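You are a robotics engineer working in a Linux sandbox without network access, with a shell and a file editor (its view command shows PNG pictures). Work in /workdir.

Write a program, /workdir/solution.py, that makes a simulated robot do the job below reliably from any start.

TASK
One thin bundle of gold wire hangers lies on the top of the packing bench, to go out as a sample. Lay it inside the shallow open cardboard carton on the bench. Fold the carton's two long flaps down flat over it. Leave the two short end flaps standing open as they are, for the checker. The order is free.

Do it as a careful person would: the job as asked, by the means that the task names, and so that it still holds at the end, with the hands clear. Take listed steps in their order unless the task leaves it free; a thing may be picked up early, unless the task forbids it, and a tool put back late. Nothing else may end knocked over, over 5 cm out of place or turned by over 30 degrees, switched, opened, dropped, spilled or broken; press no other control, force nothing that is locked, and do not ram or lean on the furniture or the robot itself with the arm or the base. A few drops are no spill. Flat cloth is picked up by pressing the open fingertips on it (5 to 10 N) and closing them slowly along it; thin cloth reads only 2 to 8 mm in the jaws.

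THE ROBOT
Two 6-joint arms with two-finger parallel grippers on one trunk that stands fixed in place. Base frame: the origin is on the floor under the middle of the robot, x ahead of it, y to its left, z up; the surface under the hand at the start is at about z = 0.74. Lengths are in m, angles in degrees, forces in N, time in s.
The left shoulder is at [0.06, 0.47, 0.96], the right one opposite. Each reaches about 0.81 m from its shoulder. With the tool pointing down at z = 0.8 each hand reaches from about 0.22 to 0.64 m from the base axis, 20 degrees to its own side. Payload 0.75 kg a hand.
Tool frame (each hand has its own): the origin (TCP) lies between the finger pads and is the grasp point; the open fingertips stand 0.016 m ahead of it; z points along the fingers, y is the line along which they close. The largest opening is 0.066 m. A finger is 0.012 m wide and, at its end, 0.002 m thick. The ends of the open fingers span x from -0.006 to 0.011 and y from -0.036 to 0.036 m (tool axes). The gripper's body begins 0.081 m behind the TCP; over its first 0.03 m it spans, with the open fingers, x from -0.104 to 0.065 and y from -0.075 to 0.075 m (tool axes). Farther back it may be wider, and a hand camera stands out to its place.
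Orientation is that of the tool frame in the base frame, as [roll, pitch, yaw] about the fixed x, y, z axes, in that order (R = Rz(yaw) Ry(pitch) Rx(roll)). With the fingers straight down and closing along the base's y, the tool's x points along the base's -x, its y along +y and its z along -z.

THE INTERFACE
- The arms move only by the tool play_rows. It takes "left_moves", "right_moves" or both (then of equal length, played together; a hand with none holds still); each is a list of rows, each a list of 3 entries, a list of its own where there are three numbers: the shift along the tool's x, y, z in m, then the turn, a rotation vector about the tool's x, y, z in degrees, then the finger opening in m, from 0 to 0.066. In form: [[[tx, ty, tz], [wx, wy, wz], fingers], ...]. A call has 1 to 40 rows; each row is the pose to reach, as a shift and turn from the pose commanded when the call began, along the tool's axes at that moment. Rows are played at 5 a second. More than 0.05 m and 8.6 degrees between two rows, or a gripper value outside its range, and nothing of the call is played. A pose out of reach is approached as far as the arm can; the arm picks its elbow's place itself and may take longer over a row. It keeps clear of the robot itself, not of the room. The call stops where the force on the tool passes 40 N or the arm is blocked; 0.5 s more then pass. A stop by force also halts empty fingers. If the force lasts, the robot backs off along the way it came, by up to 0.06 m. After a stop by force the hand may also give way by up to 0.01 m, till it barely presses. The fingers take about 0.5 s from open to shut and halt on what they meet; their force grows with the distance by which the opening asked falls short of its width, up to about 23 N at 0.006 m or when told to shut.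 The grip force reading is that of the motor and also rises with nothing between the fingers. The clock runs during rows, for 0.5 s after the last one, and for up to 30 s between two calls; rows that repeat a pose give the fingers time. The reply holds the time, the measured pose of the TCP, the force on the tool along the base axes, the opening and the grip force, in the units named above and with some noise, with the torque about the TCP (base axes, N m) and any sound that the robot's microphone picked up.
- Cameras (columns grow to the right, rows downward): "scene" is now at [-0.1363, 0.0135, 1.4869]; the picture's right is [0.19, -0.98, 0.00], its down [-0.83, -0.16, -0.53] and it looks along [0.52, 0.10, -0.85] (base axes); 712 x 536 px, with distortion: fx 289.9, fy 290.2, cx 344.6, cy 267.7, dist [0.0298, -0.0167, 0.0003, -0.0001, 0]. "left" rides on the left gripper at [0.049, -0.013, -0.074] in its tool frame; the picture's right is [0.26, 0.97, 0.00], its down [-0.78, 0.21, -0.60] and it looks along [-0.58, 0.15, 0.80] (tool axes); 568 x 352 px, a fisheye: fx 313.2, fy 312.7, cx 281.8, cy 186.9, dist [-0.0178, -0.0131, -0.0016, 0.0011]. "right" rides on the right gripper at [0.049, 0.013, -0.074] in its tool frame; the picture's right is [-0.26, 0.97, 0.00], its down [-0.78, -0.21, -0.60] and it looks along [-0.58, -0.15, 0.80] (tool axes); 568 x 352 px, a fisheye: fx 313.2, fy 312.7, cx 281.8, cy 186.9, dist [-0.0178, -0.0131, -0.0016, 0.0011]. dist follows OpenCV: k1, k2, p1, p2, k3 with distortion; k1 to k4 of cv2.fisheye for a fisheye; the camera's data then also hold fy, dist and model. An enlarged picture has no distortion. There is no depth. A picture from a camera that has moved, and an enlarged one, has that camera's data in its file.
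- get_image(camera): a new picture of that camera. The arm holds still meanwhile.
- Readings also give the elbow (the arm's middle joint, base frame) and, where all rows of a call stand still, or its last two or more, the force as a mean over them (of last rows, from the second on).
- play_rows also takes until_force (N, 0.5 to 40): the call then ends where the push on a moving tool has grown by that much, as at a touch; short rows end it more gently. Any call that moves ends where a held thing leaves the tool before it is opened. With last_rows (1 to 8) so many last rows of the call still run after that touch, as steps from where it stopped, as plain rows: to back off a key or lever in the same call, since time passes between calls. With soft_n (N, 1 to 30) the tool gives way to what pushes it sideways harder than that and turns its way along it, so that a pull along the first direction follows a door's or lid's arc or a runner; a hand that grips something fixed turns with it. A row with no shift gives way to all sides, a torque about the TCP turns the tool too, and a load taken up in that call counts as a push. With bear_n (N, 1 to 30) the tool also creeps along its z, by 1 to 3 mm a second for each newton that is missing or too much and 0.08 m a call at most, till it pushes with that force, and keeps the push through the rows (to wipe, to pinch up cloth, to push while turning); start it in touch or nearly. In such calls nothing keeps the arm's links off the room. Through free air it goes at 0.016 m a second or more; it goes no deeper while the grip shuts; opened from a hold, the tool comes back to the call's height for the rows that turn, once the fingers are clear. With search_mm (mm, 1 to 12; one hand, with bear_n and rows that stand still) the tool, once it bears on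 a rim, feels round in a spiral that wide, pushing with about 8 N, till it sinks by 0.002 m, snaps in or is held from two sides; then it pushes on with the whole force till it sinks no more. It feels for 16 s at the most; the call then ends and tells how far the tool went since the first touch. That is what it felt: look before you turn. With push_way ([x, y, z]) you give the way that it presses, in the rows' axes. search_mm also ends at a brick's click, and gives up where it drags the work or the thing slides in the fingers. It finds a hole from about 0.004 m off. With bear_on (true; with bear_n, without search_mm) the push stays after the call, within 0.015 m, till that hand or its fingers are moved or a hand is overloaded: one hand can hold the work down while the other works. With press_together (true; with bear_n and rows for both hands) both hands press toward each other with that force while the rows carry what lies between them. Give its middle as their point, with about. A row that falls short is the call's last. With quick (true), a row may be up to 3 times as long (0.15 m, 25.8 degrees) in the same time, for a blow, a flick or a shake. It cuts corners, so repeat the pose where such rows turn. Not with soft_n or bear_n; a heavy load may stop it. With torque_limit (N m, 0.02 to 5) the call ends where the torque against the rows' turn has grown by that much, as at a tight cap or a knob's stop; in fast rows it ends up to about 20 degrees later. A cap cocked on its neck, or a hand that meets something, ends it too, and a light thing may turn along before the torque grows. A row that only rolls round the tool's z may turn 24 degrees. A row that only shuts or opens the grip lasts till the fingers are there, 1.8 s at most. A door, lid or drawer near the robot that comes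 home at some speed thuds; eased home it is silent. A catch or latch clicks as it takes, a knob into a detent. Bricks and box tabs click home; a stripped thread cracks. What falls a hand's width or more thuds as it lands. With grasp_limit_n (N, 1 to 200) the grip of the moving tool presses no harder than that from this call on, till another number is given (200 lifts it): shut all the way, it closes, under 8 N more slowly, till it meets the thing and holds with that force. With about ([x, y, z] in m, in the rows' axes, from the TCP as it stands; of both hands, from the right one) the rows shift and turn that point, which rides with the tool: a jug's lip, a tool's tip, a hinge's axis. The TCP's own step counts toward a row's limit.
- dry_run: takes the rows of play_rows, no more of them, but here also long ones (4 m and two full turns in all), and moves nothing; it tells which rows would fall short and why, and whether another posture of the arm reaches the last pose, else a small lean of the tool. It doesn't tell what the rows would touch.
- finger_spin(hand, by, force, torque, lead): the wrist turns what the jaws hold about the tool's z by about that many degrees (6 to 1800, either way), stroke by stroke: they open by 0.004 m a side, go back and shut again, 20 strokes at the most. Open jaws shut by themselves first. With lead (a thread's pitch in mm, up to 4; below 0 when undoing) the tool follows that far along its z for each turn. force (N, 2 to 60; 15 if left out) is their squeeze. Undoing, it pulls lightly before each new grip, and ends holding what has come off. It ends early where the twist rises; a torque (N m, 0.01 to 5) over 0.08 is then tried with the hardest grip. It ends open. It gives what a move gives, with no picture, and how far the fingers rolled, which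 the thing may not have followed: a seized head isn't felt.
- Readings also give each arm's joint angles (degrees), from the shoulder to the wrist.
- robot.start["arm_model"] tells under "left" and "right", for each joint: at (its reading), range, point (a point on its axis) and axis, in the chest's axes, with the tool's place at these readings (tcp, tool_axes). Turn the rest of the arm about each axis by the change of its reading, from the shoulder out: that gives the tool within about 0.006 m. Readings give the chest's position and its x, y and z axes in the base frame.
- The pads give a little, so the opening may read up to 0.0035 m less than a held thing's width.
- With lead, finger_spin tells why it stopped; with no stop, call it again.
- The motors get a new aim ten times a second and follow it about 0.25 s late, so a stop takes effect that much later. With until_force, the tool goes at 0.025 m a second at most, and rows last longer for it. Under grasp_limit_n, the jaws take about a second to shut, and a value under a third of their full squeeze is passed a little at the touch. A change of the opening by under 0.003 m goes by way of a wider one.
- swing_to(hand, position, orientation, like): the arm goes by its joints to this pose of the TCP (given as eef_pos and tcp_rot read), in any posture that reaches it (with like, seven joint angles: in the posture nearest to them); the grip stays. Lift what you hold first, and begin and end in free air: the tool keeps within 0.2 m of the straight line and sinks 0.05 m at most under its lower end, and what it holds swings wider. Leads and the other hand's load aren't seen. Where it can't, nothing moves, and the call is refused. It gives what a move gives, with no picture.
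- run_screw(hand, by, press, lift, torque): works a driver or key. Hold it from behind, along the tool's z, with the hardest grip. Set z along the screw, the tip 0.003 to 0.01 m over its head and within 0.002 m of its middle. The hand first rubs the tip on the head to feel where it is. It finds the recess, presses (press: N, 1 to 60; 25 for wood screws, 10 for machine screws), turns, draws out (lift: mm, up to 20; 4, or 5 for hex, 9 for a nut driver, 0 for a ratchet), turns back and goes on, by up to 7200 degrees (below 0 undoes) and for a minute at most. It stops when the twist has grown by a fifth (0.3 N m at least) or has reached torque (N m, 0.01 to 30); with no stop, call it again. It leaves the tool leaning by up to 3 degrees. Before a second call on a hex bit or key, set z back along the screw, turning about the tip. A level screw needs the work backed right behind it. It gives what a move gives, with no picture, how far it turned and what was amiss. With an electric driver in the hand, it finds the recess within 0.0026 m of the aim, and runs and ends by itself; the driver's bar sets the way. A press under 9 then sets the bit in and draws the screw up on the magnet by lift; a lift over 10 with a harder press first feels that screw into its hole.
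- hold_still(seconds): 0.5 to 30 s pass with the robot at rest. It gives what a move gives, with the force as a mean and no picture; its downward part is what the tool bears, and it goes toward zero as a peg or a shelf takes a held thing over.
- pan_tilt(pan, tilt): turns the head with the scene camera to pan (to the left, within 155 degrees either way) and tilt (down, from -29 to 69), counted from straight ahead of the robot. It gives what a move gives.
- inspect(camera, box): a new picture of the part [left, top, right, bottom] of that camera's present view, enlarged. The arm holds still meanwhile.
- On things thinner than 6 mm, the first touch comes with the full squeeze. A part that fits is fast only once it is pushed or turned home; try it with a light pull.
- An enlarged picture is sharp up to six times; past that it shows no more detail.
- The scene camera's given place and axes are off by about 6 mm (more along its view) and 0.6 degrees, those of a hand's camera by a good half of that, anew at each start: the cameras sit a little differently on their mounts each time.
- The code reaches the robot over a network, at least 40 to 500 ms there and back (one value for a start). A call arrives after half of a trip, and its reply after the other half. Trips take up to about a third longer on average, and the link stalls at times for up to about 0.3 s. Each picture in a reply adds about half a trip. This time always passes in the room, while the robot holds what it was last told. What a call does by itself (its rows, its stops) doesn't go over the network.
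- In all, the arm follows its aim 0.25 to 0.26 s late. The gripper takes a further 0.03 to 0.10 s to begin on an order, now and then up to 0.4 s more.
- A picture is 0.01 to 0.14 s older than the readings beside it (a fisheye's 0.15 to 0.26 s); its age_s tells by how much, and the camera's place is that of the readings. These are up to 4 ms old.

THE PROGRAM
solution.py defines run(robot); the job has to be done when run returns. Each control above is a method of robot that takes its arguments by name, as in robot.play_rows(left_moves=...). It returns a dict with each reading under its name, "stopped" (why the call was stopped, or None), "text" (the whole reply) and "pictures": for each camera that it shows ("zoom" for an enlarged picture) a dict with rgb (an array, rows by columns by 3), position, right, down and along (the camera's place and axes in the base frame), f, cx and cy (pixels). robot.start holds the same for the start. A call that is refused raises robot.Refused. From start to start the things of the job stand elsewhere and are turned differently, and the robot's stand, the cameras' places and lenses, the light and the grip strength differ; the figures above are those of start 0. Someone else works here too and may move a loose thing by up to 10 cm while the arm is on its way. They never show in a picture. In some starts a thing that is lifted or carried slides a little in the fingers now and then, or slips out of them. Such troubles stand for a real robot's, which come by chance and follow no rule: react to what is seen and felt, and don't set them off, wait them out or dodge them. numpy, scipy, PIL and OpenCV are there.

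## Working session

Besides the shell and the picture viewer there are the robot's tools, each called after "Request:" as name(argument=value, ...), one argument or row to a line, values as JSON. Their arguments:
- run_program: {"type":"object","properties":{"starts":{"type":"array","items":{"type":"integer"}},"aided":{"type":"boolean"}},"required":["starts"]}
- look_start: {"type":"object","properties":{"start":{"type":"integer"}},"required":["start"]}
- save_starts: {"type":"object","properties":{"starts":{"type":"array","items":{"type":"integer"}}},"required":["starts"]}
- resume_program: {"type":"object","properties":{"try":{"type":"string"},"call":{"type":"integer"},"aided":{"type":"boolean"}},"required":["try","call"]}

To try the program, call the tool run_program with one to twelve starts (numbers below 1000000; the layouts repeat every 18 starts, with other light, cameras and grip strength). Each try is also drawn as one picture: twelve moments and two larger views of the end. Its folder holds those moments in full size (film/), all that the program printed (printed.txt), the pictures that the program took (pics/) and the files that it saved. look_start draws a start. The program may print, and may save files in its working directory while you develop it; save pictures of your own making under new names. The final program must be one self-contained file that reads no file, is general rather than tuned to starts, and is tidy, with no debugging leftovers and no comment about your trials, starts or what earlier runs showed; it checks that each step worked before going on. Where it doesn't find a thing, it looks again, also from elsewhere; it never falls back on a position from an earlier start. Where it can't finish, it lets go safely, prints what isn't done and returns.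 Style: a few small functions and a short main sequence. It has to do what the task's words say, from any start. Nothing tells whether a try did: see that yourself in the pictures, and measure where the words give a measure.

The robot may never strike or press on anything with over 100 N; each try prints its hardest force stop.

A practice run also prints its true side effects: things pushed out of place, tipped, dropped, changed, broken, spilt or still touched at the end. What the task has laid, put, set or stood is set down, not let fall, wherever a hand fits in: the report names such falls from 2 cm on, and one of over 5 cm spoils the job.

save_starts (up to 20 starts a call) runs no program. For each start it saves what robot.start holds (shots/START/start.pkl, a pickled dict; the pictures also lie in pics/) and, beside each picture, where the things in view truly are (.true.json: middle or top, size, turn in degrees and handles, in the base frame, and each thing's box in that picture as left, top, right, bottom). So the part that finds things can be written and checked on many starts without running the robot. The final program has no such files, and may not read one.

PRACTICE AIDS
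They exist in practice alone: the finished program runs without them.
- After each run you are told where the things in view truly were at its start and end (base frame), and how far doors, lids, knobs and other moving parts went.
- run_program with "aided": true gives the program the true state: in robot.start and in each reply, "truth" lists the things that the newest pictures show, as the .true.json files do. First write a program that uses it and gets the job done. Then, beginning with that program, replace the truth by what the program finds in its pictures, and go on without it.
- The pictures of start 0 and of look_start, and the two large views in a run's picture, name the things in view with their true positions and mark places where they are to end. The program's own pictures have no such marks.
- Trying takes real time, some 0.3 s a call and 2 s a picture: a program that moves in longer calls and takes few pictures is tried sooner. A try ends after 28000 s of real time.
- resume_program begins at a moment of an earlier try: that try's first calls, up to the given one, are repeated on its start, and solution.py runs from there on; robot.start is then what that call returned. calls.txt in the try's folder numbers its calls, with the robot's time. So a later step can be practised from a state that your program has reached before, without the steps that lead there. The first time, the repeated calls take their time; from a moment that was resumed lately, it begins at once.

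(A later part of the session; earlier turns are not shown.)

```bash
cd /workdir && cat dev/sol.py
```

```text
"""Lay the bundle of gold hangers in the open carton and fold its two long flaps over it.

The left hand lifts the bundle and passes it to the right hand, which reaches the carton.
Both things are found by fitting their shapes to the colours in the pictures.

Lengths are in m, angles in degrees. A "state" is x, y, z, roll, pitch, yaw in the base frame;
the carton's state goes on with the angles of its four flaps (0 upright, 90 flat).
The bundle's frame: x along its bottom bar, y toward its hook, origin in its middle.
The carton's frame: x along its length, origin in its middle, level with the long hinges.
"""
import contextlib
import itertools

import cv2
import numpy as np
from numpy.linalg import inv, norm
from scipy.spatial.transform import Rotation

RNG = np.random.default_rng(0)


class Setback(Exception):
    """A step did not work."""


# ---------------------------------------------------------------- geometry

def pose(x=0, y=0, z=0, roll=0, pitch=0, yaw=0):
    """A 4x4 pose; arrays give a stack of them."""
    state = np.stack(np.broadcast_arrays(x, y, z, roll, pitch, yaw), -1).astype(float)
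    matrix = np.tile(np.eye(4), state.shape[:-1] + (1, 1))
    matrix[..., :3, 3] = state[..., :3]
    matrix[..., :3, :3] = Rotation.from_euler('xyz', state[..., 3:], degrees=True).as_matrix()
    return matrix


def rotation(frame):
    return Rotation.from_matrix(frame[:3, :3])


def state_of(frame):
    return np.r_[frame[:3, 3], rotation(frame).as_euler('xyz', degrees=True)]


def place(states, points):
    """Points of a thing, in the base frame, for one state or for many."""
    frames = pose(*states.T[:6])
    return points @ frames[..., :3, :3].swapaxes(-1, -2) + frames[..., None, :3, 3]


def unit(vectors):
    return vectors / norm(vectors, axis=-1, keepdims=True)


def ramp(values, low, high):
    return np.clip((values - low) / (high - low), 0, 1)


# ---------------------------------------------------------------- shapes

def wire_model():
    """Points along the middle of the bundled wires, and the wires' direction at each.
    The outline is in mm; blur between the converging wires makes it look 2 % larger."""
    half = np.array([(0, 24), (13, 13), (30, 3), (189, -71), (193, -75), (195, -80),
                     (195, -85), (192, -90), (187, -92.5), (0, -92.5)])
    hook = [(0, 24), (0, 46)] + [(0.5 + 20 * np.sin(a), 72 - 20 * np.cos(a))
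                                 for a in np.radians(range(45, 300, 40))]
    points, directions = [], []
    for line in (half, half * [-1, 1], hook):
        line = np.pad(line, ((0, 0), (0, 1))) * 0.00102
        for a, b in zip(line, line[1:]):
            count = max(1, round(norm(b - a) / 0.008))
            points += [a + (b - a) * (k + 0.5) / count for k in range(count)]
            directions += [unit(b - a)] * count
    return np.array(points), np.array(directions)


WIRE, WIRE_DIRECTION = wire_model()
WIRE_HALF_WIDTH, WIRE_HALF_HEIGHT = 0.0032, 0.012
BENCH = 0.74
HINGE_HEIGHT = 0.077
HINGE_Y, FLAP_LENGTH = 0.103, 0.097
LYING = -0.056  # the middle of a bundle that lies on the carton's floor, in the carton's frame
BODY = np.array(list(itertools.product((-0.2125, 0.2125), (-0.105, 0.105), (-HINGE_HEIGHT, -0.002))))
FLAPS = [  # outward direction, middle of the hinge, half width, length
    ((0, 1, 0), (0, HINGE_Y, 0), 0.2085, FLAP_LENGTH),
    ((0, -1, 0), (0, -HINGE_Y, 0), 0.2085, FLAP_LENGTH),
    ((1, 0, 0), (0.2105, 0, -0.005), 0.1, 0.095),
    ((-1, 0, 0), (-0.2105, 0, -0.005), 0.1, 0.095)]


def carton_corners(states):
    """For each state, the eight corners of the body and then four for each flap."""
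    parts = [np.tile(BODY, (len(states), 1, 1))]
    for angle, (outward, hinge, half, length) in zip(np.radians(states.T[6:]), FLAPS):
        along = np.cross(outward, (0, 0, half))
        up = length * (np.outer(np.cos(angle), (0, 0, 1)) - np.outer(np.sin(angle), outward))
        parts.append(hinge + np.stack([0 * up + along, up + along, up - along, 0 * up - along], 1))
    return place(states, np.concatenate(parts, 1))


# ---------------------------------------------------------------- pictures

def project(picture, points):
    axes = np.array([picture['right'], picture['down'], picture['along']])
    rays = (points - picture['position']) @ axes.T
    if picture.get('model') == 'fisheye':
        radius = np.hypot(rays[..., 0], rays[..., 1]) + 1e-9
        angle = np.arctan2(radius, rays[..., 2])
        scale = angle * np.polyval([*picture['dist'][::-1], 1], angle ** 2) / radius
    else:
        scale = 1 / np.maximum(rays[..., 2], 1e-3)
    focal = [picture['f'], picture.get('fy', picture['f'])]
    return rays[..., :2] * scale[..., None] * focal + [picture['cx'], picture['cy']]


def sample(image, pixels):
    return cv2.remap(image, pixels.astype(np.float32), None, cv2.INTER_LINEAR,
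                     borderMode=cv2.BORDER_REPLICATE)


def log_colours(picture):
    """Logarithms of red, green and blue; the offset undoes the toe of the sRGB curve."""
    smooth = cv2.GaussianBlur(picture['rgb'].astype(np.float32), (0, 0), 0.7)
    return [np.log(channel + 14) for channel in cv2.split(smooth)]


def gold_and_card(picture):
    """How much each pixel looks like gold wire, and how much like cardboard (0 to 1)."""
    r, g, b = log_colours(picture)
    grey = g - b <= max(0.42, np.percentile(g - b, 5))
    grey &= g >= np.median(g[grey])
    red, yellow = (tint - np.median(tint[grey]) for tint in (r - g, g - b))
    gold = ramp(0.45 * yellow - red, 0.02, 0.11) * ramp(red, -0.12, -0.05)
    return gold, ramp(yellow, 0.15, 0.35) * (1 - gold)


def bundle_score(picture, blur, near):
    """A function that rates bundle states close to `near`: gold on the wire and none beside it."""
    gold = cv2.GaussianBlur(gold_and_card(picture)[0], (0, 0), blur)
    rays = WIRE - (inv(pose(*near)) @ [*picture['position'], 1])[:3]
    distance = norm(rays, axis=1)
    across = unit(np.cross(WIRE_DIRECTION, rays))
    edge = WIRE_HALF_WIDTH * norm(across[:, :2], axis=1) + WIRE_HALF_HEIGHT * abs(across[:, 2])
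    margin = 1.5 * blur * distance / picture['f']
    inner, outer = np.maximum(edge - margin, 0), edge + margin
    probes = np.concatenate([WIRE + across * d[:, None] for d in (inner, -inner, outer, -outer)])
    pixels = project(picture, place(near, WIRE))
    weight = (((pixels > 0) & (pixels < gold.shape[::-1])).all(1) + 1e-6) / distance
    weights = np.kron([0.5, 0.5, -0.5, -0.5], weight / weight.sum())
    return lambda states: sample(gold, project(picture, place(states, probes))) @ weights


def carton_score(picture, blur, near):
    """A function that rates carton states: cardboard just inside the outline and none outside."""
    scale = min(1, 1.5 / blur)
    card = cv2.resize(gold_and_card(picture)[1], None, fx=scale, fy=scale, interpolation=cv2.INTER_AREA)
    perimeter = 1.6 * scale * picture['f'] / norm(near[:3] - picture['position'])
    rim = (card - cv2.GaussianBlur(card, (0, 0), 2 * blur * scale)) / (0.8 * blur * scale * perimeter)

    def covered(corners):
        mask = np.zeros(rim.shape, np.uint8)
        for face in (cv2.convexHull(corners[:8]), *corners[8:].reshape(4, 4, 2)):
            cv2.fillConvexPoly(mask, face, 1, shift=4)
        return cv2.mean(rim, mask)[0] * cv2.countNonZero(mask)

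    def score(states):
        pixels = (project(picture, carton_corners(states)) + 0.5) * scale - 0.5
        return np.array([covered(c) for c in (16 * pixels).round().astype(np.int32)])
    return score


def fit(scorer, picture, guess, spread, blurs=(16, 8, 4, 2)):
    """The best state within a few `spread` of the guess, and its score (cross-entropy search)."""
    offset, covariance = np.zeros(len(guess)), np.eye(len(guess))
    for blur in blurs:
        score = scorer(picture, blur, guess + offset * spread)
        for _ in range(8):
            trials = RNG.multivariate_normal(offset, covariance, 200)
            merit = score(guess + trials * spread) - 0.003 * (trials ** 2).sum(1)
            best = trials[np.argsort(-merit)[:25]]
            covariance = (covariance + (best - offset).T @ (best - offset) / len(best)) / 2
            offset = best.mean(0)
        covariance = 2 * covariance + 0.001 * np.eye(len(guess))
    state = guess + offset * spread
    return state, score(state[None])[0]


def track(scorer, picture, guess, tight, wide):
    """Fit close to the guess, unless a place farther off explains the picture clearly better."""
    near = fit(scorer, picture, guess, tight, blurs=(6, 2))
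    far = max((fit(scorer, picture, guess, wide) for _ in range(2)), key=lambda result: result[1])
    return far if far[1] > near[1] + 0.05 else near


def search(scorer, picture, lying, spread):
    """Look over the whole bench for a thing that lies as in the state `lying`."""
    states = np.tile(lying, (20000, 1))
    states[:, [0, 1, 5]] = RNG.uniform((0.2, -0.5, -180), (0.7, 0.8, 180), (len(states), 3))
    score = scorer(picture, 5, np.r_[picture['position'][:2] + [0.1, 0], lying[2:]])
    scores = np.concatenate([score(batch) for batch in np.split(states, 40)])
    fits = [fit(scorer, picture, states[k], spread, blurs=(4, 2)) for k in np.argsort(-scores)[:5]]
    return max(fits, key=lambda result: result[1])[0]


def lies_flat(picture, carton, side):
    """Does a plain face cover this half of the carton and end at the darker gap in the middle?"""
    x, y = np.meshgrid(np.arange(-0.15, 0.15, 0.002), np.arange(-0.002, 0.085, 0.002))
    grid = np.stack([x, side * y, 0 * x + 0.002], -1)
    light = sample(log_colours(picture)[1], project(picture, place(carton, grid)))
    face, gap = light[10:], light[:7]
    return (np.percentile(abs(face[3:] - face[:-3]), 99) < 0.1
            and np.median(face[0] - gap.min(0)) > 0.15)


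# ---------------------------------------------------------------- the robot

OPEN, SHUT = 0.066, 0.0
WRIST_LENGTH = 0.2
EASY_REACH, FULL_REACH = 0.56, 0.585  # from shoulder to wrist


class Head:
    """The scene camera."""

    def __init__(self, robot):
        self.robot = robot
        self.picture = None

    def look(self, pan, tilt):
        self.robot.pan_tilt(pan=pan, tilt=tilt)
        self.picture = self.robot.get_image(camera='scene')['pictures']['scene']
        return self.picture

    def zoom(self, centre, half):
        """An enlarged picture of a level square in the room."""
        size = np.array(self.picture['rgb'].shape[1::-1])
        corners = np.array(list(itertools.product((-half, half), (-half, half), (0,))))
        pixels = project(self.picture, centre[:3] + corners)
        box = np.r_[np.clip(pixels.min(0), 0, size - 60), np.clip(pixels.max(0), 60, size)]
        return self.robot.inspect(camera='scene', box=box.astype(int).tolist())['pictures']['zoom']


class Arm:
    """One arm. `grasp` is where its hand holds the bundle, in the bundle's frame."""

    def __init__(self, robot, side, shoulder, rest, grasp):
        self.robot, self.side, self.rest, self.grasp = robot, side, rest, grasp
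        self.shoulder = np.array(shoulder)
        self.reading = robot.start
        self.aim, self.opening = self.now, OPEN
        self.other = None
        self.depot = None  # a pose of the hand from which what it holds can be set down

    @property
    def now(self):
        return pose(*self.reading[self.side + '_eef_pos'], *self.reading[self.side + '_tcp_rot'])

    @property
    def holding(self):
        return self.opening == SHUT and self.reading[self.side + '_grip_width'] > 0.003

    @property
    def lag(self):
        """How far the hand stands above its aim."""
        return (self.now - self.aim)[2, 3]

    def stretch(self, frame):
        """The distance from shoulder to wrist with the hand at this pose."""
        return norm((frame @ [0, 0, -WRIST_LENGTH, 1])[:3] - self.shoulder)

    def wait(self):
        self.reading = self.robot.hold_still(seconds=0.5)

    def picture(self):
        self.wait()
        return self.robot.get_image(camera=self.side)['pictures'][self.side]

    def play(self, goal, step, rows=1):
        """Go straight to a pose in one call; tell whether the call ran to its end."""
        change = inv(self.aim) @ goal
        shift, turn = change[:3, 3], rotation(change).as_rotvec(degrees=True)
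        rows = int(np.clip(np.ceil(max(norm(shift) / step, norm(turn) / (250 * step))), rows, 40))
        moves = [[(shift * k / rows).tolist(), (turn * k / rows).tolist(), self.opening]
                 for k in range(1, rows + 1)]
        self.reading = self.robot.play_rows(**{self.side + '_moves': moves})
        arrived = not self.reading['stopped'] and 'out of reach' not in self.reading['text']
        self.aim = goal if arrived else self.now
        if self.reading['stopped']:  # a stop leaves both arms aiming where they stand
            self.other.reading = self.reading
            self.other.aim = self.other.now
        return arrived

    def move(self, goal, step=0.03):
        """Go to a pose, or as near as the arm reaches. Joint friction alone can trip the force
        stop, and the arm then sags: unless it hangs just under the goal, go on more slowly."""
        while self.stretch(goal) > FULL_REACH:
            goal = pose(*0.003 * unit(self.shoulder - goal[:3, 3])) @ goal
        held = self.holding
        for slower in (1, 2, 3, 3):
            arrived = self.play(goal, step / slower)
            if held and not self.holding:
                raise Setback('the bundle slipped out of the %s hand' % self.side)
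            miss = (self.now - goal)[:3, 3]
            if arrived or (norm(miss[:2]) < 0.012 and -0.055 < miss[2] < 0.005):
                return
        raise Setback('the %s arm is blocked' % self.side)

    def steer(self, goal, step=0.012):
        """Go the rest of the way to a pose, making up for how far the soft arm trails its aim."""
        self.move(goal @ inv(self.now) @ self.aim, step)

    def grip(self, opening):
        self.opening = opening
        for _ in range(3):
            if self.play(self.aim, 0.01, rows=4):
                return

    def lower(self, limit, lag=0.013, step=0.006):
        """Go down in small steps until the hand stays behind by `lag`: it rests on something."""
        for _ in range(round(limit / step)):
            if self.lag > lag or not self.play(pose(z=-step) @ self.aim, 0.004):
                return

    def touch_down(self):
        """Bring the fingertips down to the surface, then take the pressure off them."""
        free = self.lag
        self.lower(0.024, free + 0.004, 0.003)
        self.move(pose(z=self.lag - free + 0.003) @ self.aim)

    def rise(self):
        if self.aim[2, 3] < 1.0:
            self.move(pose(z=1.0 - self.aim[2, 3]) @ self.aim, 0.02)

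    def park(self):
        self.rise()
        self.opening = OPEN
        self.move(self.rest)

    def let_go(self):
        """Open and leave on a slant, clear of the other hand and of the carton's walls."""
        self.grip(0.04)
        self.move(self.aim @ pose(-0.07, 0, -0.085), 0.02)
        self.park()


# ---------------------------------------------------------------- finding the things

HEAD_VIEWS = [(10, 54), (35, 54), (-15, 54), (10, 42)]
BUNDLE_ON_BENCH = np.array([0, 0, BENCH + 0.014, 0, 0, 0])
CARTON_ON_BENCH = np.array([0, 0, BENCH + HINGE_HEIGHT, 0, 0, 0, -20, -20, -30, -30])
# How far off a guess may be, for each number of the state.
BUNDLE_TIGHT = np.array([0.005, 0.005, 0.003, 1.5, 1.5, 1.5])
BUNDLE_HELD = np.array([0.005, 0.005, 0.005, 4, 8, 1.5])
BUNDLE_LOOSE = np.array([0.015, 0.015, 0.008, 3, 3, 5])
BUNDLE_SWUNG = np.array([0.015, 0.015, 0.015, 8, 14, 7])
CARTON_TIGHT = np.array([0.006, 0.006, 0.002, 0.2, 0.2, 1.5, 3, 3, 2, 2])
CARTON_LOOSE = np.array([0.03, 0.03, 0.005, 0.5, 0.5, 6, 10, 10, 10, 10])
SAG = pose(roll=7)  # the bundle's bar hangs down in the fingers
# The least score of a thing in plain view, and of one that is partly hidden.
CLEARLY_SEEN, PARTLY_SEEN = 0.3, 0.12


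def find(head, name, scorer, lying, spread, half):
    """Search the bench for a thing, turning the head elsewhere as long as it is not seen."""
    for view in HEAD_VIEWS:
        state = search(scorer, head.look(*view), lying, spread)
        state, score = fit(scorer, head.zoom(state, half), state, spread, blurs=(8, 4, 2))
        if score > CLEARLY_SEEN:
            return state
    raise Setback('the %s was not found' % name)


def find_carton(head, lying=CARTON_ON_BENCH):
    return find(head, 'carton', carton_score, lying, CARTON_LOOSE, 0.3)


def find_bundle(head):
    return pose(*find(head, 'bundle', bundle_score, BUNDLE_ON_BENCH, BUNDLE_LOOSE, 0.24))


def follow_carton(head, carton):
    """The carton's present state, and a close picture of it."""
    picture = head.zoom(carton[:3] + [0, 0, 0.04], 0.3)
    state, score = track(carton_score, picture, carton, CARTON_TIGHT, CARTON_LOOSE)
    if score < CLEARLY_SEEN:
        state = find_carton(head, carton)
        picture = head.zoom(state, 0.3)
    return state, picture


def confirm_carton(head, carton):
    """As follow_carton, for a hand that is already on its way to where the carton stood."""
    state, picture = follow_carton(head, carton)
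    if norm((state - carton)[:2]) > 0.025 or abs(state - carton)[5] > 8:
        raise Setback('the carton has moved')
    return state, picture


def look_at_held(head, arm):
    """The pose of the bundle that hangs in this hand."""
    arm.wait()
    guess = state_of(arm.now @ inv(arm.grasp) @ SAG)
    state, score = track(bundle_score, head.zoom(guess, 0.24), guess, BUNDLE_LOOSE, BUNDLE_SWUNG)
    if score < PARTLY_SEEN or not arm.holding:
        raise Setback('the bundle is not seen in the %s hand' % arm.side)
    return pose(*state)


def is_laid(head, carton):
    """Does the whole bundle lie inside the carton, well below its rim?"""
    carton, picture = follow_carton(head, carton)
    frame = pose(*carton[:6])
    flat, propped = 0, 0
    for turn, spread in itertools.product((0, 180), (BUNDLE_TIGHT, BUNDLE_LOOSE, BUNDLE_SWUNG)):
        state, score = fit(bundle_score, picture, state_of(frame @ pose(z=LYING, yaw=turn)), spread)
        heights = place(state_of(inv(frame) @ pose(*state)), WIRE)[:, 2]
        if heights.min() < -HINGE_HEIGHT:
            continue
        if heights.max() < -0.02:
            flat = max(flat, score)
        else:
            propped = max(propped, score)
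    return flat > max(PARTLY_SEEN, propped - 0.05)


# ---------------------------------------------------------------- the steps

HANDOVER = pose(0.31, 0.01, 1.02, -9, -4, -105)  # of the bundle, where both hands reach it
HOVER = 0.245  # at this height over its place the tilted bundle clears the flaps


def home_in(arm, bundle, back, height, hidden):
    """Find the bundle with the hand's camera from `back` (a shift of the bundle), then put
    the open fingers round its shoulder, `height` over the wires' middle. Where the other
    hand hides much of it, the picture may change its turn only a little."""
    turn, least = (1.5, 0.2) if hidden else (3, 0.45)
    for _ in range(3):
        state, score = fit(bundle_score, arm.picture(), state_of(bundle), [0.012] * 3 + [turn] * 3)
        if score < least:
            raise Setback('the bundle is not in front of the %s hand' % arm.side)
        bundle = pose(*state)
        above = bundle @ pose(*back) @ arm.grasp
        if norm((above - arm.now)[:3, 3]) < 0.008:
            break
        arm.steer(above)
    arm.steer(bundle @ pose(*np.multiply(back, 0.45)) @ arm.grasp)
    goal = bundle @ pose(z=height) @ arm.grasp
    for _ in range(3):
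        arm.steer(goal)
        if norm((goal - arm.now)[:3, 3]) < 0.003:
            break


def clasp(arm):
    arm.grip(SHUT)
    if not arm.holding:
        raise Setback('the %s hand closed on nothing' % arm.side)


def set_down(arm):
    """Take the bundle to the hand's depot, lower it until it rests, and let go."""
    arm.rise()
    arm.move(pose(z=0.22) @ arm.depot, 0.02)
    arm.move(pose(z=0.04) @ arm.depot, 0.012)
    arm.lower(0.09)
    arm.let_go()


def pick_up(head, arms):
    """Lift the bundle by one shoulder. The grip goes right down to the bench,
    since the bundle's weight pries a shallow one open."""
    bundle = find_bundle(head)
    arm = min(arms, key=lambda arm: arm.stretch(bundle @ arm.grasp))
    if arm.stretch(bundle @ arm.grasp) > FULL_REACH:
        raise Setback('the bundle is out of reach')
    arm.move(pose(z=0.2) @ bundle @ arm.grasp)
    arm.opening = 0.055
    arm.move(pose(z=0.057) @ bundle @ arm.grasp, 0.02)
    home_in(arm, bundle, (0, 0, 0.057), 0.01, hidden=False)
    arm.touch_down()
    clasp(arm)
    arm.depot = arm.aim
    arm.move(pose(z=0.05) @ arm.aim, 0.012)
    arm.move(pose(-0.05, 0, 0.2) @ arm.aim, 0.02)  # up and away from the small things on the bench
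    if look_at_held(head, arm)[2, 2] < np.cos(np.radians(25)):
        set_down(arm)
        raise Setback('the bundle hung askew')


def hand_over(head, giver, taker):
    """Pass the bundle on; the taker grips its other shoulder."""
    giver.move(HANDOVER @ giver.grasp, 0.02)
    bundle = look_at_held(head, giver)
    back = (0.033, -0.015, 0.055)
    taker.move(bundle @ pose(0.1, -0.012, 0.096) @ taker.grasp)
    taker.move(bundle @ pose(*back) @ taker.grasp, 0.02)
    home_in(taker, bundle, back, -0.001, hidden=True)
    clasp(taker)
    giver.let_go()


def in_carton(carton, turn, lead, shift, height, tilt):
    """A pose of the bundle over its place, tilted and shifted toward the side that leads."""
    return (pose(*carton[:3], yaw=carton[5] + turn)
            @ pose(0, -lead * shift, LYING + height, roll=lead * tilt))


def easiest_way_in(arm, carton):
    """The bundle's turn in the carton, and whether its bar (+1) or its hook (-1) goes in first."""
    def effort(way):
        high, low = in_carton(carton, *way, 0, HOVER, 25), in_carton(carton, *way, 0, 0, 5)
        twisted = rotation(inv(HANDOVER) @ low).magnitude() > np.radians(135)
        stretch = max(arm.stretch(bundle @ inv(SAG) @ arm.grasp) for bundle in (high, low))
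        return stretch + 0.015 * (way[1] < 0) + twisted
    return min(itertools.product((0, 180), (1, -1)), key=effort)


def descend(head, arm, carton, way, shift):
    """Bring the tilted bundle down between the flaps, watching both it and the carton.
    Return the carton's state and the hand's pose in the bundle's frame."""
    hold = inv(look_at_held(head, arm)) @ arm.now
    arm.move(in_carton(carton, *way, shift, HOVER, 25) @ hold, 0.02)
    for height, tilt in ((0.19, 25), (0.14, 20), (0.10, 15), (0.07, 15)):
        arm.wait()
        carton, picture = confirm_carton(head, carton)
        guess = state_of(arm.now @ inv(hold))
        state, score = track(bundle_score, picture, guess, BUNDLE_HELD, BUNDLE_SWUNG)
        if score > PARTLY_SEEN:
            hold = inv(pose(*state)) @ arm.now
        arm.steer(in_carton(carton, *way, shift, height, tilt) @ hold)
    return carton, hold


def lay_in(head, arm, carton, way):
    """Lower the bundle one side first, slide that side to its wall, then let the other side down.
    If it catches on the rim, come out the same way and try a little to either side."""
    for shift in (0.002, 0.012, -0.008):
        carton, hold = descend(head, arm, carton, way, shift)
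        entry = arm.aim
        for height, tilt in ((0.06, 15), (0.04, 12), (0.022, 5)):
            arm.steer(in_carton(carton, *way, shift + 0.008, height, tilt) @ hold, 0.007)
        arm.lower(0.054)
        if (arm.now @ inv(hold))[2, 3] < carton[2] + LYING + 0.03:
            return arm.let_go()
        arm.move(entry, 0.012)
        arm.rise()
    raise Setback('the bundle catches on the rim')


def pack(head, left, right):
    """Get the bundle into the carton from wherever it is; return the carton's state."""
    carton = find_carton(head)
    way = easiest_way_in(right, carton)
    right.depot = in_carton(carton, *way, 0, 0, 0) @ right.grasp
    if not (left.holding or right.holding):
        if is_laid(head, carton):
            return carton
        pick_up(head, (left, right))
    if left.holding:
        hand_over(head, left, right)
    lay_in(head, right, carton, way)
    if not is_laid(head, carton):
        raise Setback('the bundle does not lie on the floor of the carton')
    return carton


def crowding(point):
    """How far a point lies in the front right of the bench, where the stacked boxes stand."""
    return max(0, min(point[0] - 0.28, -0.18 - point[1]))


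def fingertip(arm, point, heading):
    """The pose that puts the shut fingertips at a point. The hand leans toward its shoulder
    as much as the reach needs, and fully where the point is close to the stacked boxes."""
    toward = unit((arm.shoulder - point) * [1, 1, 0])
    for lean in range(30):
        frame = pose(*point)
        frame[:3, :3] = Rotation.from_rotvec(lean * np.cross((0, 0, 1), toward), degrees=True).as_matrix()
        frame = frame @ pose(z=0.016, roll=180, yaw=heading)
        if arm.stretch(frame) < EASY_REACH and (point[0] < 0.36 or point[1] > -0.3):
            break
    return frame


def easiest_way_over(arms, carton, y):
    """The arm that best reaches a point beside the carton at this y, and that point's x."""
    def effort(choice):
        arm, x = choice
        point = place(carton, np.array([[x, y, 0]]))[0]
        return max(0.45, norm(point - arm.shoulder)) + 0.25 * abs(x) + 3 * crowding(point)
    return min(itertools.product(arms, np.linspace(-0.17, 0.17, 11)), key=effort)


def sweep(arms, carton, flap, allowance):
    """An arm and its poses: down outside the flap, up and over with it, and down on it."""
    side = FLAPS[flap][0][1]
    edge_on = side * np.sin(np.radians(carton[5])) > 0.4  # to the head, which hides its splay
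    splay = np.radians(allowance + max(30 if edge_on else 10, -carton[6 + flap]))
    outside = HINGE_Y + FLAP_LENGTH * np.sin(splay) + 0.04
    low = max(0.02, FLAP_LENGTH * np.cos(splay) - 0.03)
    arm, x = easiest_way_over(arms, carton, side * outside)
    heading = carton[5] + 90 * np.sign(pose(*carton[:6])[:3, 1] @ (arm.shoulder - carton[:3]))
    path = np.array([(x, outside, 0.2), (x, outside, 0.125), (x, outside, low), (0.9 * x, 0.12, 0.063),
                     (0.75 * x, 0.07, 0.06), (0.6 * x, 0.045, 0.04), (0.5 * x, 0.04, 0.012)])
    return arm, [fingertip(arm, point, heading) for point in place(carton, path * [1, side, 1])]


def fold(head, arms, carton, flap, allowances):
    """Sweep one long flap over with a shut hand and press it flat; return the carton's state.
    Each new attempt allows for a flap that is splayed wider than it looks."""
    carton = follow_carton(head, carton)[0]
    arm, (above, *frames) = sweep(arms, carton, flap, next(allowances))
    arm.grip(SHUT)
    arm.move(above)
    confirm_carton(head, carton)
    for frame in frames:
        arm.move(frame, 0.015)
    arm.lower(0.048)
    arm.park()
    carton[6 + flap] = 90
    carton, picture = follow_carton(head, carton)
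    if not lies_flat(picture, carton, FLAPS[flap][0][1]):
        raise Setback('a long flap does not lie flat')
    return carton


def far_flap_first(carton):
    """The numbers of the two long flaps, the one farther from the robot first."""
    return (0, 1) if np.sin(np.radians(carton[5])) < 0 else (1, 0)


def retreat(arm):
    """Clear the work: a loaded hand rises and keeps hold, an empty one goes to its rest."""
    arm.wait()
    if arm.holding:
        arm.rise()
    elif norm((arm.aim - arm.rest)[:3, 3]) > 0.03:
        arm.let_go()


def persist(arms, tries, step, *arguments):
    """Do a step, and begin it anew after a setback."""
    for left_over in reversed(range(tries)):
        try:
            return step(*arguments)
        except Setback as setback:
            print('Setback:', setback)
            for arm in arms[::-1]:
                retreat(arm)
            if not left_over:
                raise


def give_up(arms):
    for arm in arms:
        if arm.holding:
            with contextlib.suppress(Setback):
                set_down(arm)


def run(robot):
    head = Head(robot)
    left = Arm(robot, 'left', shoulder=(0.06, 0.47, 0.96), rest=pose(0.3, 0.45, 1.08, 180, 0, 180),
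               grasp=pose(-0.026, 0.005, 0, 180, -25, 25))
    right = Arm(robot, 'right', shoulder=(0.06, -0.47, 0.96), rest=pose(0.2, -0.33, 1.12, 180, 0, 180),
                grasp=pose(0.027, 0.0045, 0, 180, 33, -25))
    left.other, right.other = right, left
    arms = (left, right)
    missing = 'the bundle is not in the carton and the long flaps are not folded'
    try:
        right.park()
        left.park()
        carton = persist(arms, 5, pack, head, left, right)
        missing = 'the long flaps do not both lie flat'
        for flap in far_flap_first(carton):
            carton = persist(arms, 4, fold, head, arms, carton, flap, itertools.count(10, 15))
        print('Done: the bundle lies in the carton under the two folded long flaps.')
    except (Setback, robot.Refused) as reason:
        print('Not done: %s (%s).' % (missing, reason))
        give_up(arms)
```

```bash
cd /workdir && cat dev/wrap.py; cat dev/show.sh; cat dev/sum.sh; ls runs | tail -20; dev/show.sh 027_start46 'lay_in|track|>>>|retreat|look_at_held|descend' 210
```

```text
# ================================================================ DEV LOGGING
import pickle as _pk, sys as _sys, traceback as _tb
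np.set_printoptions(suppress=True, linewidth=250)
_F=open('dev.txt','w',buffering=1)
def _p(*a): _F.write(' '.join(map(str,a))+'\n')
_print=print
def print(*a): _print(*a);_p('>>>',*a)
_LOG=[];_FITS=[];_ST={}
def _tr(truth,name):
    out={}
    for t in truth or []:
        if t['name']==name: out.update(t)
    return out
def _tag():
    f=_sys._getframe(2);names=[]
    while f is not None:
        if f.f_code.co_name in('find','look_at_held','home_in','clasp','touch_down','let_go','pick_up','hand_over','lay_in','is_laid','fold','retreat','park','lower','grip','set_down','pack'): names.append(f.f_code.co_name)
        f=f.f_back
    return '/'.join(n for n in names[::-1] if n!='pack')
def _brief(truth):
    b=_tr(truth,'thin hanger bundle');c=_tr(truth,'sample carton')
    return 'B %s %s tilt %s z%s C %s %s fl %s'%(b.get('centre'),b.get('yaw'),b.get('tilt'),b.get('foot_top_z'),(c.get('centre') or c.get('top') or [0])[:2],c.get('yaw'),[_tr(truth,'sample carton %s flap'%n).get('now') for n in('back','front','right','left')])
class _Proxy:
    def __init__(s,robot): s._r=robot;s.start=robot.start;s.Refused=robot.Refused;s.n=0
    def __getattr__(s,name):
        def call(**kw):
            r=getattr(s._r,name)(**kw);s.n+=1;tag=_tag()
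            if 'left_eef_pos' in r: _ST['r']=r
            for k,p in (r.get('pictures') or {}).items():
                p['_k']=len(_LOG)
                _LOG.append(dict(tag=tag,cam=k,pic=p,truth=r.get('truth'),n=s.n,L=pose(*_ST['r']['left_eef_pos'],*_ST['r']['left_tcp_rot']),R=pose(*_ST['r']['right_eef_pos'],*_ST['r']['right_tcp_rot']),fits=[]))
                if r.get('truth'): _p('  #%d pic %s %s %s'%(s.n,k,tag,_brief(r['truth'])))
            _ST['n']=s.n;_ST['tag']=tag
            return r
        return call
_play=Arm.play
def _play2(s,goal,*a,**k):
    st=_play(s,goal,*a,**k);r=s.reading;g=lambda n:r[s.side+'_'+n]
    _p('#%d t%.0f %s %s at %s err %s %s F %s w %s/%s q %s %s'%(_ST['n'],r['clock'],_ST['tag'],s.side[0],g('eef_pos'),((s.now-goal)[:3,3]*1000).round().astype(int),rotation(s.now@inv(goal)).as_rotvec(degrees=True).round(1),np.round(g('contact_force')).astype(int),g('grip_width'),g('finger_force'),np.delete(np.round(g('joint angles')),2).astype(int),'' if st else 'STOP '+(r['stopped'] or 'short '+' '.join(l for l in r['text'].split('\n') if 'out of reach' in l)[50:])[:75]),('| '+_brief(r['truth'])) if r.get('truth') and('lay_in' in _ST['tag'] or 'fold' in _ST['tag'] or 'grip' in _ST['tag']) else '')
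    return st
Arm.play=_play2
_fit=fit;_track=track;_depth=[0]
def _note(kind,scorer,pic,guess,res):
    if pic is not None and '_k' in pic: _LOG[pic['_k']]['fits'].append((kind,scorer.__name__,guess,res))
    if pic['rgb'].shape[0]!=536: _p('    %s %s score %.2f state %s d %s'%(kind,scorer.__name__[:6],res[1],res[0].round(3),((res[0]-guess)[:6]*[1000,1000,1000,1,1,1]).round(1)))
def fit(scorer,pic,guess,*a,**k):
    res=_fit(scorer,pic,guess,*a,**k)
    if not _depth[0]: _note('fit',scorer,pic,guess,res)
    return res
def track(scorer,pic,guess,*a,**k):
    _depth[0]+=1;res=_track(scorer,pic,guess,*a,**k);_depth[0]-=1
    _note('track',scorer,pic,guess,res)
    return res
_run=run
def run(robot):
    _ST['r']=robot.start
    try: _run(_Proxy(robot))
    finally: _pk.dump(_LOG,open('log.pkl','wb'))
#!/bin/bash
# show.sh run pattern
grep -E "$2" /workdir/runs/$1/dev.txt | sed -E 's/ z\[[^]]*\]//; s/, (None|-30.0|-30.1|-29.9), (None|-30.0|-30.1|-29.9)\]/]/; s/stopped in (row [0-9]+) \([a-z ]*\): the /\1 /; s/force on the tool passed its l[a-z 0-9(]*/force/; s/  +/ /g; s/\[ /[/g' | cut -c1-${3:-230}
#!/bin/bash
# one short summary for each try of a run
for d in /workdir/runs/$1_start*; do r=$(basename $d); echo "== $r"
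/workdir/dev/show.sh $r 'STOP|>>>' 200
python3 - $d/dev.txt <<'P'
import re,sys
L=open(sys.argv[1]).read().split('\n')
def w(tag,side):
    return [re.search(r' w (\S+)',l).group(1) for l in L if re.match(r'#\d+ t\d+ %s %s at'%(tag,side),l)]
sc=[];tag=''
for l in L:
    m=re.match(r'\s+#\d+ pic \w+ (\S+)',l)
    if m: tag=m.group(1).split('/')[-1];sc.append(' '+tag[:6]+':')
    m=re.search(r'(carton|bundle) score (\S+)',l)
    if m: sc.append(m.group(1)[0]+m.group(2).replace('0.','.'))
print('  wl',w('hand_over','l')[:1],'wr',w('lay_in','r')[:1],'minelbow',min([int(re.search(r'q \[ *\S+ +\S+ +(\S+)',l).group(1)) for l in L if re.match(r'#\d+ t\d+ lay_in\S* r at',l)] or [0]),'maxF',max(round(sum(int(x)**2 for x in re.search(r'F \[([^]]*)',l).group(1).split())**.5) for l in L if re.match(r'#\d+ t',l)))
print('  '+''.join(sc))
P
done
023_start82
023_start83
023_start84
023_start85
023_start88
024_start81
024_start88
025_start106
025_start124
025_start142
025_start88
025_start93
025_start99
026_start56
026_start72
026_start76
026_start83
027_start46
027_start60
027_start74
 track carton score 0.73 state [0.525 -0.216 0.813 -0.646 0.269 -162.062 -17.81 -12.427 -30.012 -37.649] d [-0. -0.3 0.1 0. 0. -0. ]
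 #33 pic zoom pick_up/look_at_held B [0.426, 0.403, 0.982] -87.0 tilt 7 C [0.526, -0.219] 17.0 fl [-10.0, -20.0]
 track bundle score 0.67 state [0.423 0.411 0.983 6.603 1.449 -87.865] d [-4.3 8.8 -6.3 -0.4 1.4 1.4]
 #36 pic zoom hand_over/look_at_held B [0.31, 0.018, 0.99] -103.0 tilt 1 C [0.526, -0.219] 17.0 fl [-10.0, -20.0]
 track bundle score 0.66 state [0.308 0.023 0.99 -0.581 -1.595 -104.815] d [-2.5 7.3 -11.2 1.6 -0.2 0.8]
 #52 pic zoom lay_in/look_at_held B [0.313, 0.014, 0.979] -105.0 tilt 9 C [0.526, -0.219] 17.0 fl [-10.0, -20.0]
 track bundle score 0.65 state [0.313 0.019 0.975 7.99 -1.26 -104.351] d [-2.5 -2.1 -1.5 -0.9 -0.5 -1.7]
#53 t120 lay_in r at [0.5001, -0.2334, 0.9866] err [-5 -2 -12] [-1.4 0.9 0.7] F [-17 -6 -7] w 0.0075/33.3 q [24 10 98 16 42 28] | B [0.519, -0.222, 0.993] -162.0 tilt 23 C [0.526, -0.219] 17.0 fl [-10.0, -20.0]
 #55 pic zoom lay_in B [0.519, -0.222, 0.994] -162.0 tilt 24 C [0.526, -0.219] 17.0 fl [-10.0, -20.0]
 track carton score 0.61 state [0.526 -0.216 0.812 -0.683 0.247 -162.114 -18.427 -12.768 -29.891 -37.284] d [0.1 -0.3 -0.2 -0. 0. -0.1]
 track bundle score 0.61 state [0.479 -0.192 0.964 -50.119 -22.236 -178.03 ] d [-42.1 26.8 -25.6 -25.9 -20.9 -16.8]
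#56 t132 lay_in r at [0.5401, -0.2343, 0.9962] err [-1 -1 -5] [-0.9 0.8 0.8] F [1 2 1] w 0.0074/32.8 q [26 11 99 -2 26 10] | B [0.551, -0.217, 1.002] -137.0 tilt 13 C [0.526, -0.219] 17.0 fl [-10.0, -20.0]
 #58 pic zoom lay_in B [0.551, -0.217, 1.001] -137.0 tilt 13 C [0.526, -0.219] 17.0 fl [-10.0, -20.0]
 track carton score 0.62 state [0.526 -0.216 0.812 -0.765 0.253 -162.076 -18.231 -12.709 -29.814 -37.523] d [0. 0. -0. -0.1 0. 0. ]
 track bundle score 0.75 state [0.536 -0.208 0.902 -46.389 -10.729 -157.302] d [13.3 4.8 -49.3 -20.7 -10.8 3.9]
#59 t142 lay_in r at [0.4987, -0.2058, 0.9827] err [0 -1 -11] [-1.5 1.4 0.5] F [7 5 -5] w 0.0075/33.3 q [44 11 110 -76 35 72] | B [0.51, -0.189, 0.984] -134.0 tilt 37 C [0.526, -0.219] 17.0 fl [-10.0, -20.0]
 #61 pic zoom lay_in B [0.51, -0.189, 0.984] -134.0 tilt 37 C [0.526, -0.219] 17.0 fl [-10.0, -20.0]
 track carton score 0.59 state [0.526 -0.216 0.812 -0.804 0.365 -162.12 -20.469 -13.394 -29.693 -37.771] d [0.4 -0.2 -0.5 -0. 0.1 -0. ]
 track bundle score 0.34 state [0.534 -0.144 0.869 -37.246 -35.181 -177.085] d [7.4 71.8 -21. -17.7 -34.8 -15.4]
#62 t154 lay_in r at [0.4374, -0.2709, 0.9515] err [1 3 -1] [-1. 0.4 0. ] F [2 4 3] w 0.0066/33.5 q [35 18 146 -164 78 128] | B [0.441, -0.253, 0.953] -100.0 tilt 77 C [0.53, -0.248] 24.0 fl [-39.1, -22.8]
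 #64 pic zoom lay_in B [0.441, -0.254, 0.953] -100.0 tilt 77 C [0.53, -0.248] 24.0 fl [-39.3, -22.8]
 track carton score 0.55 state [0.529 -0.245 0.813 -0.801 0.281 -155.049 -22.701 -12.426 -29.761 -36.379] d [2.9 -28.5 1.1 0. -0.1 7.1]
>>> Setback: the carton has moved
#66 t162 retreat r at [0.4359, -0.272, 0.981] err [0 2 -19] [-2.2 2. 0.1] F [10 8 -25] w 0.0066/33.5 q [35 8 147 -163 67 125] 
 #72 pic zoom lay_in/look_at_held B [0.438, -0.256, 0.983] -101.0 tilt 75 C [0.529, -0.249] 25.0 fl [-43.9, -22.9]
 track bundle score 0.52 state [0.435 -0.251 0.982 76.279 11.928 -102.258] d [-3.9 -5.1 -1.4 0.1 0. -1.5]
#73 t178 lay_in r at [0.5056, -0.2596, 0.9927] err [-5 -1 -8] [-0.8 1.4 0.7] F [-15 -11 -10] w 0.0076/32.5 q [38 12 98 -45 53 54] | B [0.517, -0.247, 0.989] -153.0 tilt 28 C [0.529, -0.249] 25.0 fl [-43.9, -22.
 #75 pic zoom lay_in B [0.517, -0.247, 0.989] -153.0 tilt 28 C [0.529, -0.249] 25.0 fl [-43.9, -22.9]
 track carton score 0.68 state [0.528 -0.246 0.814 -0.978 0.269 -154.995 -22.518 -45.366 -29.225 -33.35 ] d [-0.2 -0.5 0.3 -0. 0.1 -0.1]
 track bundle score 0.58 state [0.515 -0.242 0.988 26. 4.538 -153.549] d [-6.9 1.8 -5.3 1.1 6.2 0.7]
#76 t186 lay_in r at [0.5168, -0.2616, 0.953] err [-7 -2 -9] [-1. 1.3 0.7] F [-16 -11 -9] w 0.0076/32.9 q [37 18 95 -43 53 53] | B [0.528, -0.249, 0.948] -155.0 tilt 27 C [0.529, -0.249] 25.0 fl [-43.9, -22.9]
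 #78 pic zoom lay_in B [0.529, -0.249, 0.948] -155.0 tilt 27 C [0.529, -0.249] 25.0 fl [-43.9, -22.9]
 track carton score 0.72 state [0.528 -0.246 0.813 -1.02 0.312 -154.883 -22.602 -45.563 -29.653 -33.262] d [0.3 0. -0.4 -0. 0. 0.1]
 track bundle score 0.59 state [0.525 -0.245 0.946 24.548 0.541 -155.102] d [-0.9 -0.2 -1. -1. 0.5 -0.2]
#79 t194 lay_in r at [0.5224, -0.2597, 0.9083] err [-3 0 -3] [-0.9 0.9 0.6] F [2 2 0] w 0.0076/32.9 q [35 22 97 -41 46 55] | B [0.534, -0.247, 0.904] -155.0 tilt 23 C [0.529, -0.249] 25.0 fl [-43.9, -22.9]
 #81 pic zoom lay_in B [0.534, -0.247, 0.903] -155.0 tilt 23 C [0.529, -0.249] 25.0 fl [-43.9, -22.9]
 track carton score 0.70 state [0.528 -0.246 0.813 -1.096 0.347 -154.837 -23.203 -45.254 -29.364 -33.382] d [0. 0. -0.3 -0.1 0. 0. ]
 track bundle score 0.59 state [0.531 -0.243 0.901 20.522 0.534 -155.362] d [0.4 0.1 -0.2 0.4 0.3 -0.2]
#82 t202 lay_in r at [0.5202, -0.2617, 0.863] err [-3 0 -3] [-0.7 0.5 0.5] F [1 2 -1] w 0.0076/33.5 q [33 25 101 -39 37 56] | B [0.532, -0.249, 0.86] -155.0 tilt 17 C [0.529, -0.249] 25.0 fl [-43.9, -22.9]
 #84 pic zoom lay_in B [0.532, -0.249, 0.859] -155.0 tilt 17 C [0.529, -0.249] 25.0 fl [-43.9, -22.9]
 track carton score 0.73 state [0.528 -0.246 0.813 -1.196 0.321 -154.791 -22.148 -45.279 -29.613 -34.085] d [0.1 -0.1 -0.2 -0.1 -0. 0. ]
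 track bundle score 0.59 state [0.529 -0.245 0.857 15.266 0.482 -155.445] d [0. -0.6 -0.2 0.3 0.1 -0.5]
#85 t210 lay_in r at [0.52, -0.2608, 0.8336] err [-2 0 -2] [-0.7 0.6 0.4] F [2 2 0] w 0.0076/32.6 q [33 28 102 -41 33 60] | B [0.532, -0.248, 0.83] -155.0 tilt 17 C [0.529, -0.249] 25.0 fl [-43.9, -22.9]
#86 t211 lay_in r at [0.5178, -0.2573, 0.8222] err [0 -3 -2] [-0.9 0.6 -0. ] F [0 -1 -1] w 0.0076/33.3 q [33 30 102 -43 33 62] | B [0.53, -0.245, 0.819] -155.0 tilt 17 C [0.529, -0.249] 25.0 fl [-43.9, -22.9]
#87 t212 lay_in r at [0.5162, -0.2518, 0.8023] err [0 -1 -2] [-0.7 0.5 0.2] F [2 2 -1] w 0.0076/33.1 q [33 32 102 -41 28 62] | B [0.529, -0.239, 0.8] -155.0 tilt 14 C [0.527, -0.244] 25.0 fl [-43.9, -22.9]
#88 t214 lay_in r at [0.5149, -0.253, 0.7824] err [-2 1 -1] [-0.8 0.3 0.6] F [1 3 0] w 0.0076/32.7 q [30 33 103 -31 22 53] | B [0.527, -0.24, 0.781] -155.0 tilt 8 C [0.527, -0.244] 25.0 fl [-43.9, -22.9]
#89 t215 lay_in/lower r at [0.515, -0.2529, 0.7763] err [-2 1 -1] [-0.5 0.4 0.3] F [2 3 1] w 0.0076/33.2 q [30 34 103 -32 21 55] | B [0.527, -0.24, 0.775] -155.0 tilt 7 C [0.527, -0.243] 25.0 fl [-43.9, -22.9]
#90 t217 lay_in/lower r at [0.5153, -0.2537, 0.7712] err [-1 0 0] [-0.3 0.4 0.2] F [-3 -1 2] w 0.007/33.0 q [30 35 103 -33 20 56] | B [0.528, -0.241, 0.77] -155.0 tilt 5 C [0.527, -0.243] 25.0 fl [-43.9, -22.9]
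#91 t218 lay_in/lower r at [0.516, -0.2537, 0.7675] err [-1 0 2] [-0.2 0.1 0.2] F [-1 0 6] w 0.0069/32.9 q [30 35 103 -34 19 57] | B [0.529, -0.241, 0.766] -155.0 tilt 3 C [0.527, -0.243] 25.0 fl [-43.8, -22.9]
#92 t219 lay_in/lower r at [0.5179, -0.253, 0.7672] err [1 1 8] [-0.1 -0.5 0.3] F [-13 -6 15] w 0.0069/32.9 q [30 36 103 -36 19 58] | B [0.53, -0.24, 0.766] -154.0 tilt 3 C [0.527, -0.243] 25.0 fl [-43.8, -22.9
#93 t220 lay_in/lower r at [0.5196, -0.2526, 0.7673] err [3 2 14] [-0. -0.9 0.5] F [-17 -8 20] w 0.0069/33.0 q [30 36 103 -37 18 60] | B [0.532, -0.24, 0.766] -154.0 tilt 3 C [0.527, -0.243] 25.0 fl [-43.8, -22
#94 t223 lay_in/let_go/grip r at [0.5189, -0.2489, 0.768] err [2 5 14] [-0. -0.9 1.1] F [-4 -1 1] w 0.0404/0.1 q [30 36 103 -36 18 58] | B [0.533, -0.244, 0.761] -154.0 tilt 0 C [0.527, -0.249] 25.0 fl [-43.8, 
#95 t225 lay_in/let_go r at [0.5333, -0.2561, 0.8408] err [-7 0 -20] [-0.9 1.9 0.3] F [-2 -1 -10] w 0.0401/0.1 q [28 29 97 -18 33 39] | B [0.533, -0.244, 0.761] -154.0 tilt 0 C [0.527, -0.249] 25.0 fl [-43.8, -
#96 t227 lay_in/let_go/park r at [0.5382, -0.2556, 0.98] err [-2 0 -20] [-0.9 1.9 0.2] F [2 1 -9] w 0.0401/0.0 q [28 18 84 -12 55 30] | B [0.533, -0.244, 0.761] -154.0 tilt 0 C [0.527, -0.249] 25.0 fl [-43.8, -
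#97 t231 lay_in/let_go/park r at [0.2038, -0.3276, 1.1189] err [4 2 -1] [-0. -0.3 -0. ] F [9 6 7] w 0.0659/0.1 q [45 -28 106 0 103 45] | B [0.533, -0.244, 0.761] -154.0 tilt 0 C [0.527, -0.249] 25.0 fl [-43.8, 
 track carton score 0.77 state [0.526 -0.245 0.813 -1.032 0.251 -154.323 -22.018 -45.144 -29.485 -33.261] d [-2. 0.3 -0.1 -0.1 0.1 0.5]
 track carton score 0.77 state [0.526 -0.245 0.813 -0.966 0.21 -154.397 -22.06 -45.141 -29.612 -33.267] d [-1.9 0.3 -0.1 -0. 0. 0.5]
 track carton score 0.78 state [0.526 -0.245 0.813 -1.038 0.198 -154.347 -22.024 -45.038 -29.652 -33.184] d [-0.2 0.2 0.3 -0.1 -0. 0.1]
 track carton score 0.77 state [0.526 -0.245 0.815 -0.848 0.175 -154.508 89.985 -45.227 -30.341 -33.069] d [-0.3 0.4 1.7 0.1 -0. -0.1]
 track carton score 0.77 state [0.525 -0.245 0.815 -0.792 0.09 -154.559 89.462 -45.411 -30.361 -34.165] d [-0.3 -0. 0.2 0.1 -0.1 -0.1]
 track carton score 0.65 state [0.525 -0.245 0.815 -0.767 0.031 -154.7 89.974 -45.504 -30.335 -33.14 ] d [-0.1 -0.1 -0.1 0. -0.1 -0.1]
 track carton score 0.75 state [0.526 -0.245 0.815 -0.791 -0.01 -154.593 89.883 89.664 -30.624 -34.809] d [0.2 0.1 -0.2 0. -0.1 -0. ]
>>> Done: the bundle lies in the carton under the two folded long flaps.
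```

```bash
cd /workdir && cat dev/v1.py; cat dev/logs.py; python3 dev/v1.py '027_start46' zoom lay_in 6 0.7
```

```text
import sys
from sol import *
from logs import *
from util import montage
ims=[]
for l in logs(sys.argv[1]):
    if l['cam']==sys.argv[2] and sys.argv[3] in l['tag'] and l['fits']:
        im=l['pic']['rgb'].copy()
        for kind,name,g,(st,sc) in l['fits']:
            if name.startswith('bundle'):
                for dz in(-0.012,0.012):
                    for u in project(l['pic'],place(st,WIRE+[0,0,dz])): cv2.circle(im,(int(np.clip(u[0],-9,9999)),int(np.clip(u[1],-9,9999))),1,(255,0,0) if dz>0 else (0,0,255),-1)
        cv2.putText(im,'%s #%d %.2f'%(l['run'],l['n'],sc),(5,15),0,0.5,(0,255,0),1)
        ims.append(im)
montage(ims[:int(sys.argv[4])],'/workdir/pics/m.png',2,float(sys.argv[5]) if len(sys.argv)>5 else 1)
import pickle,glob,re
def logs(pat):
    for f in sorted(glob.glob('/workdir/runs/%s/log.pkl'%pat)):
        for k,l in enumerate(pickle.load(open(f,'rb'))):
            l['run']=f.split('/')[-2];l['k']=k
            yield l
def tr(l,name):
    out={}
    for t in l['truth'] or []:
        if t['name']==name: out.update(t)
    return out
```

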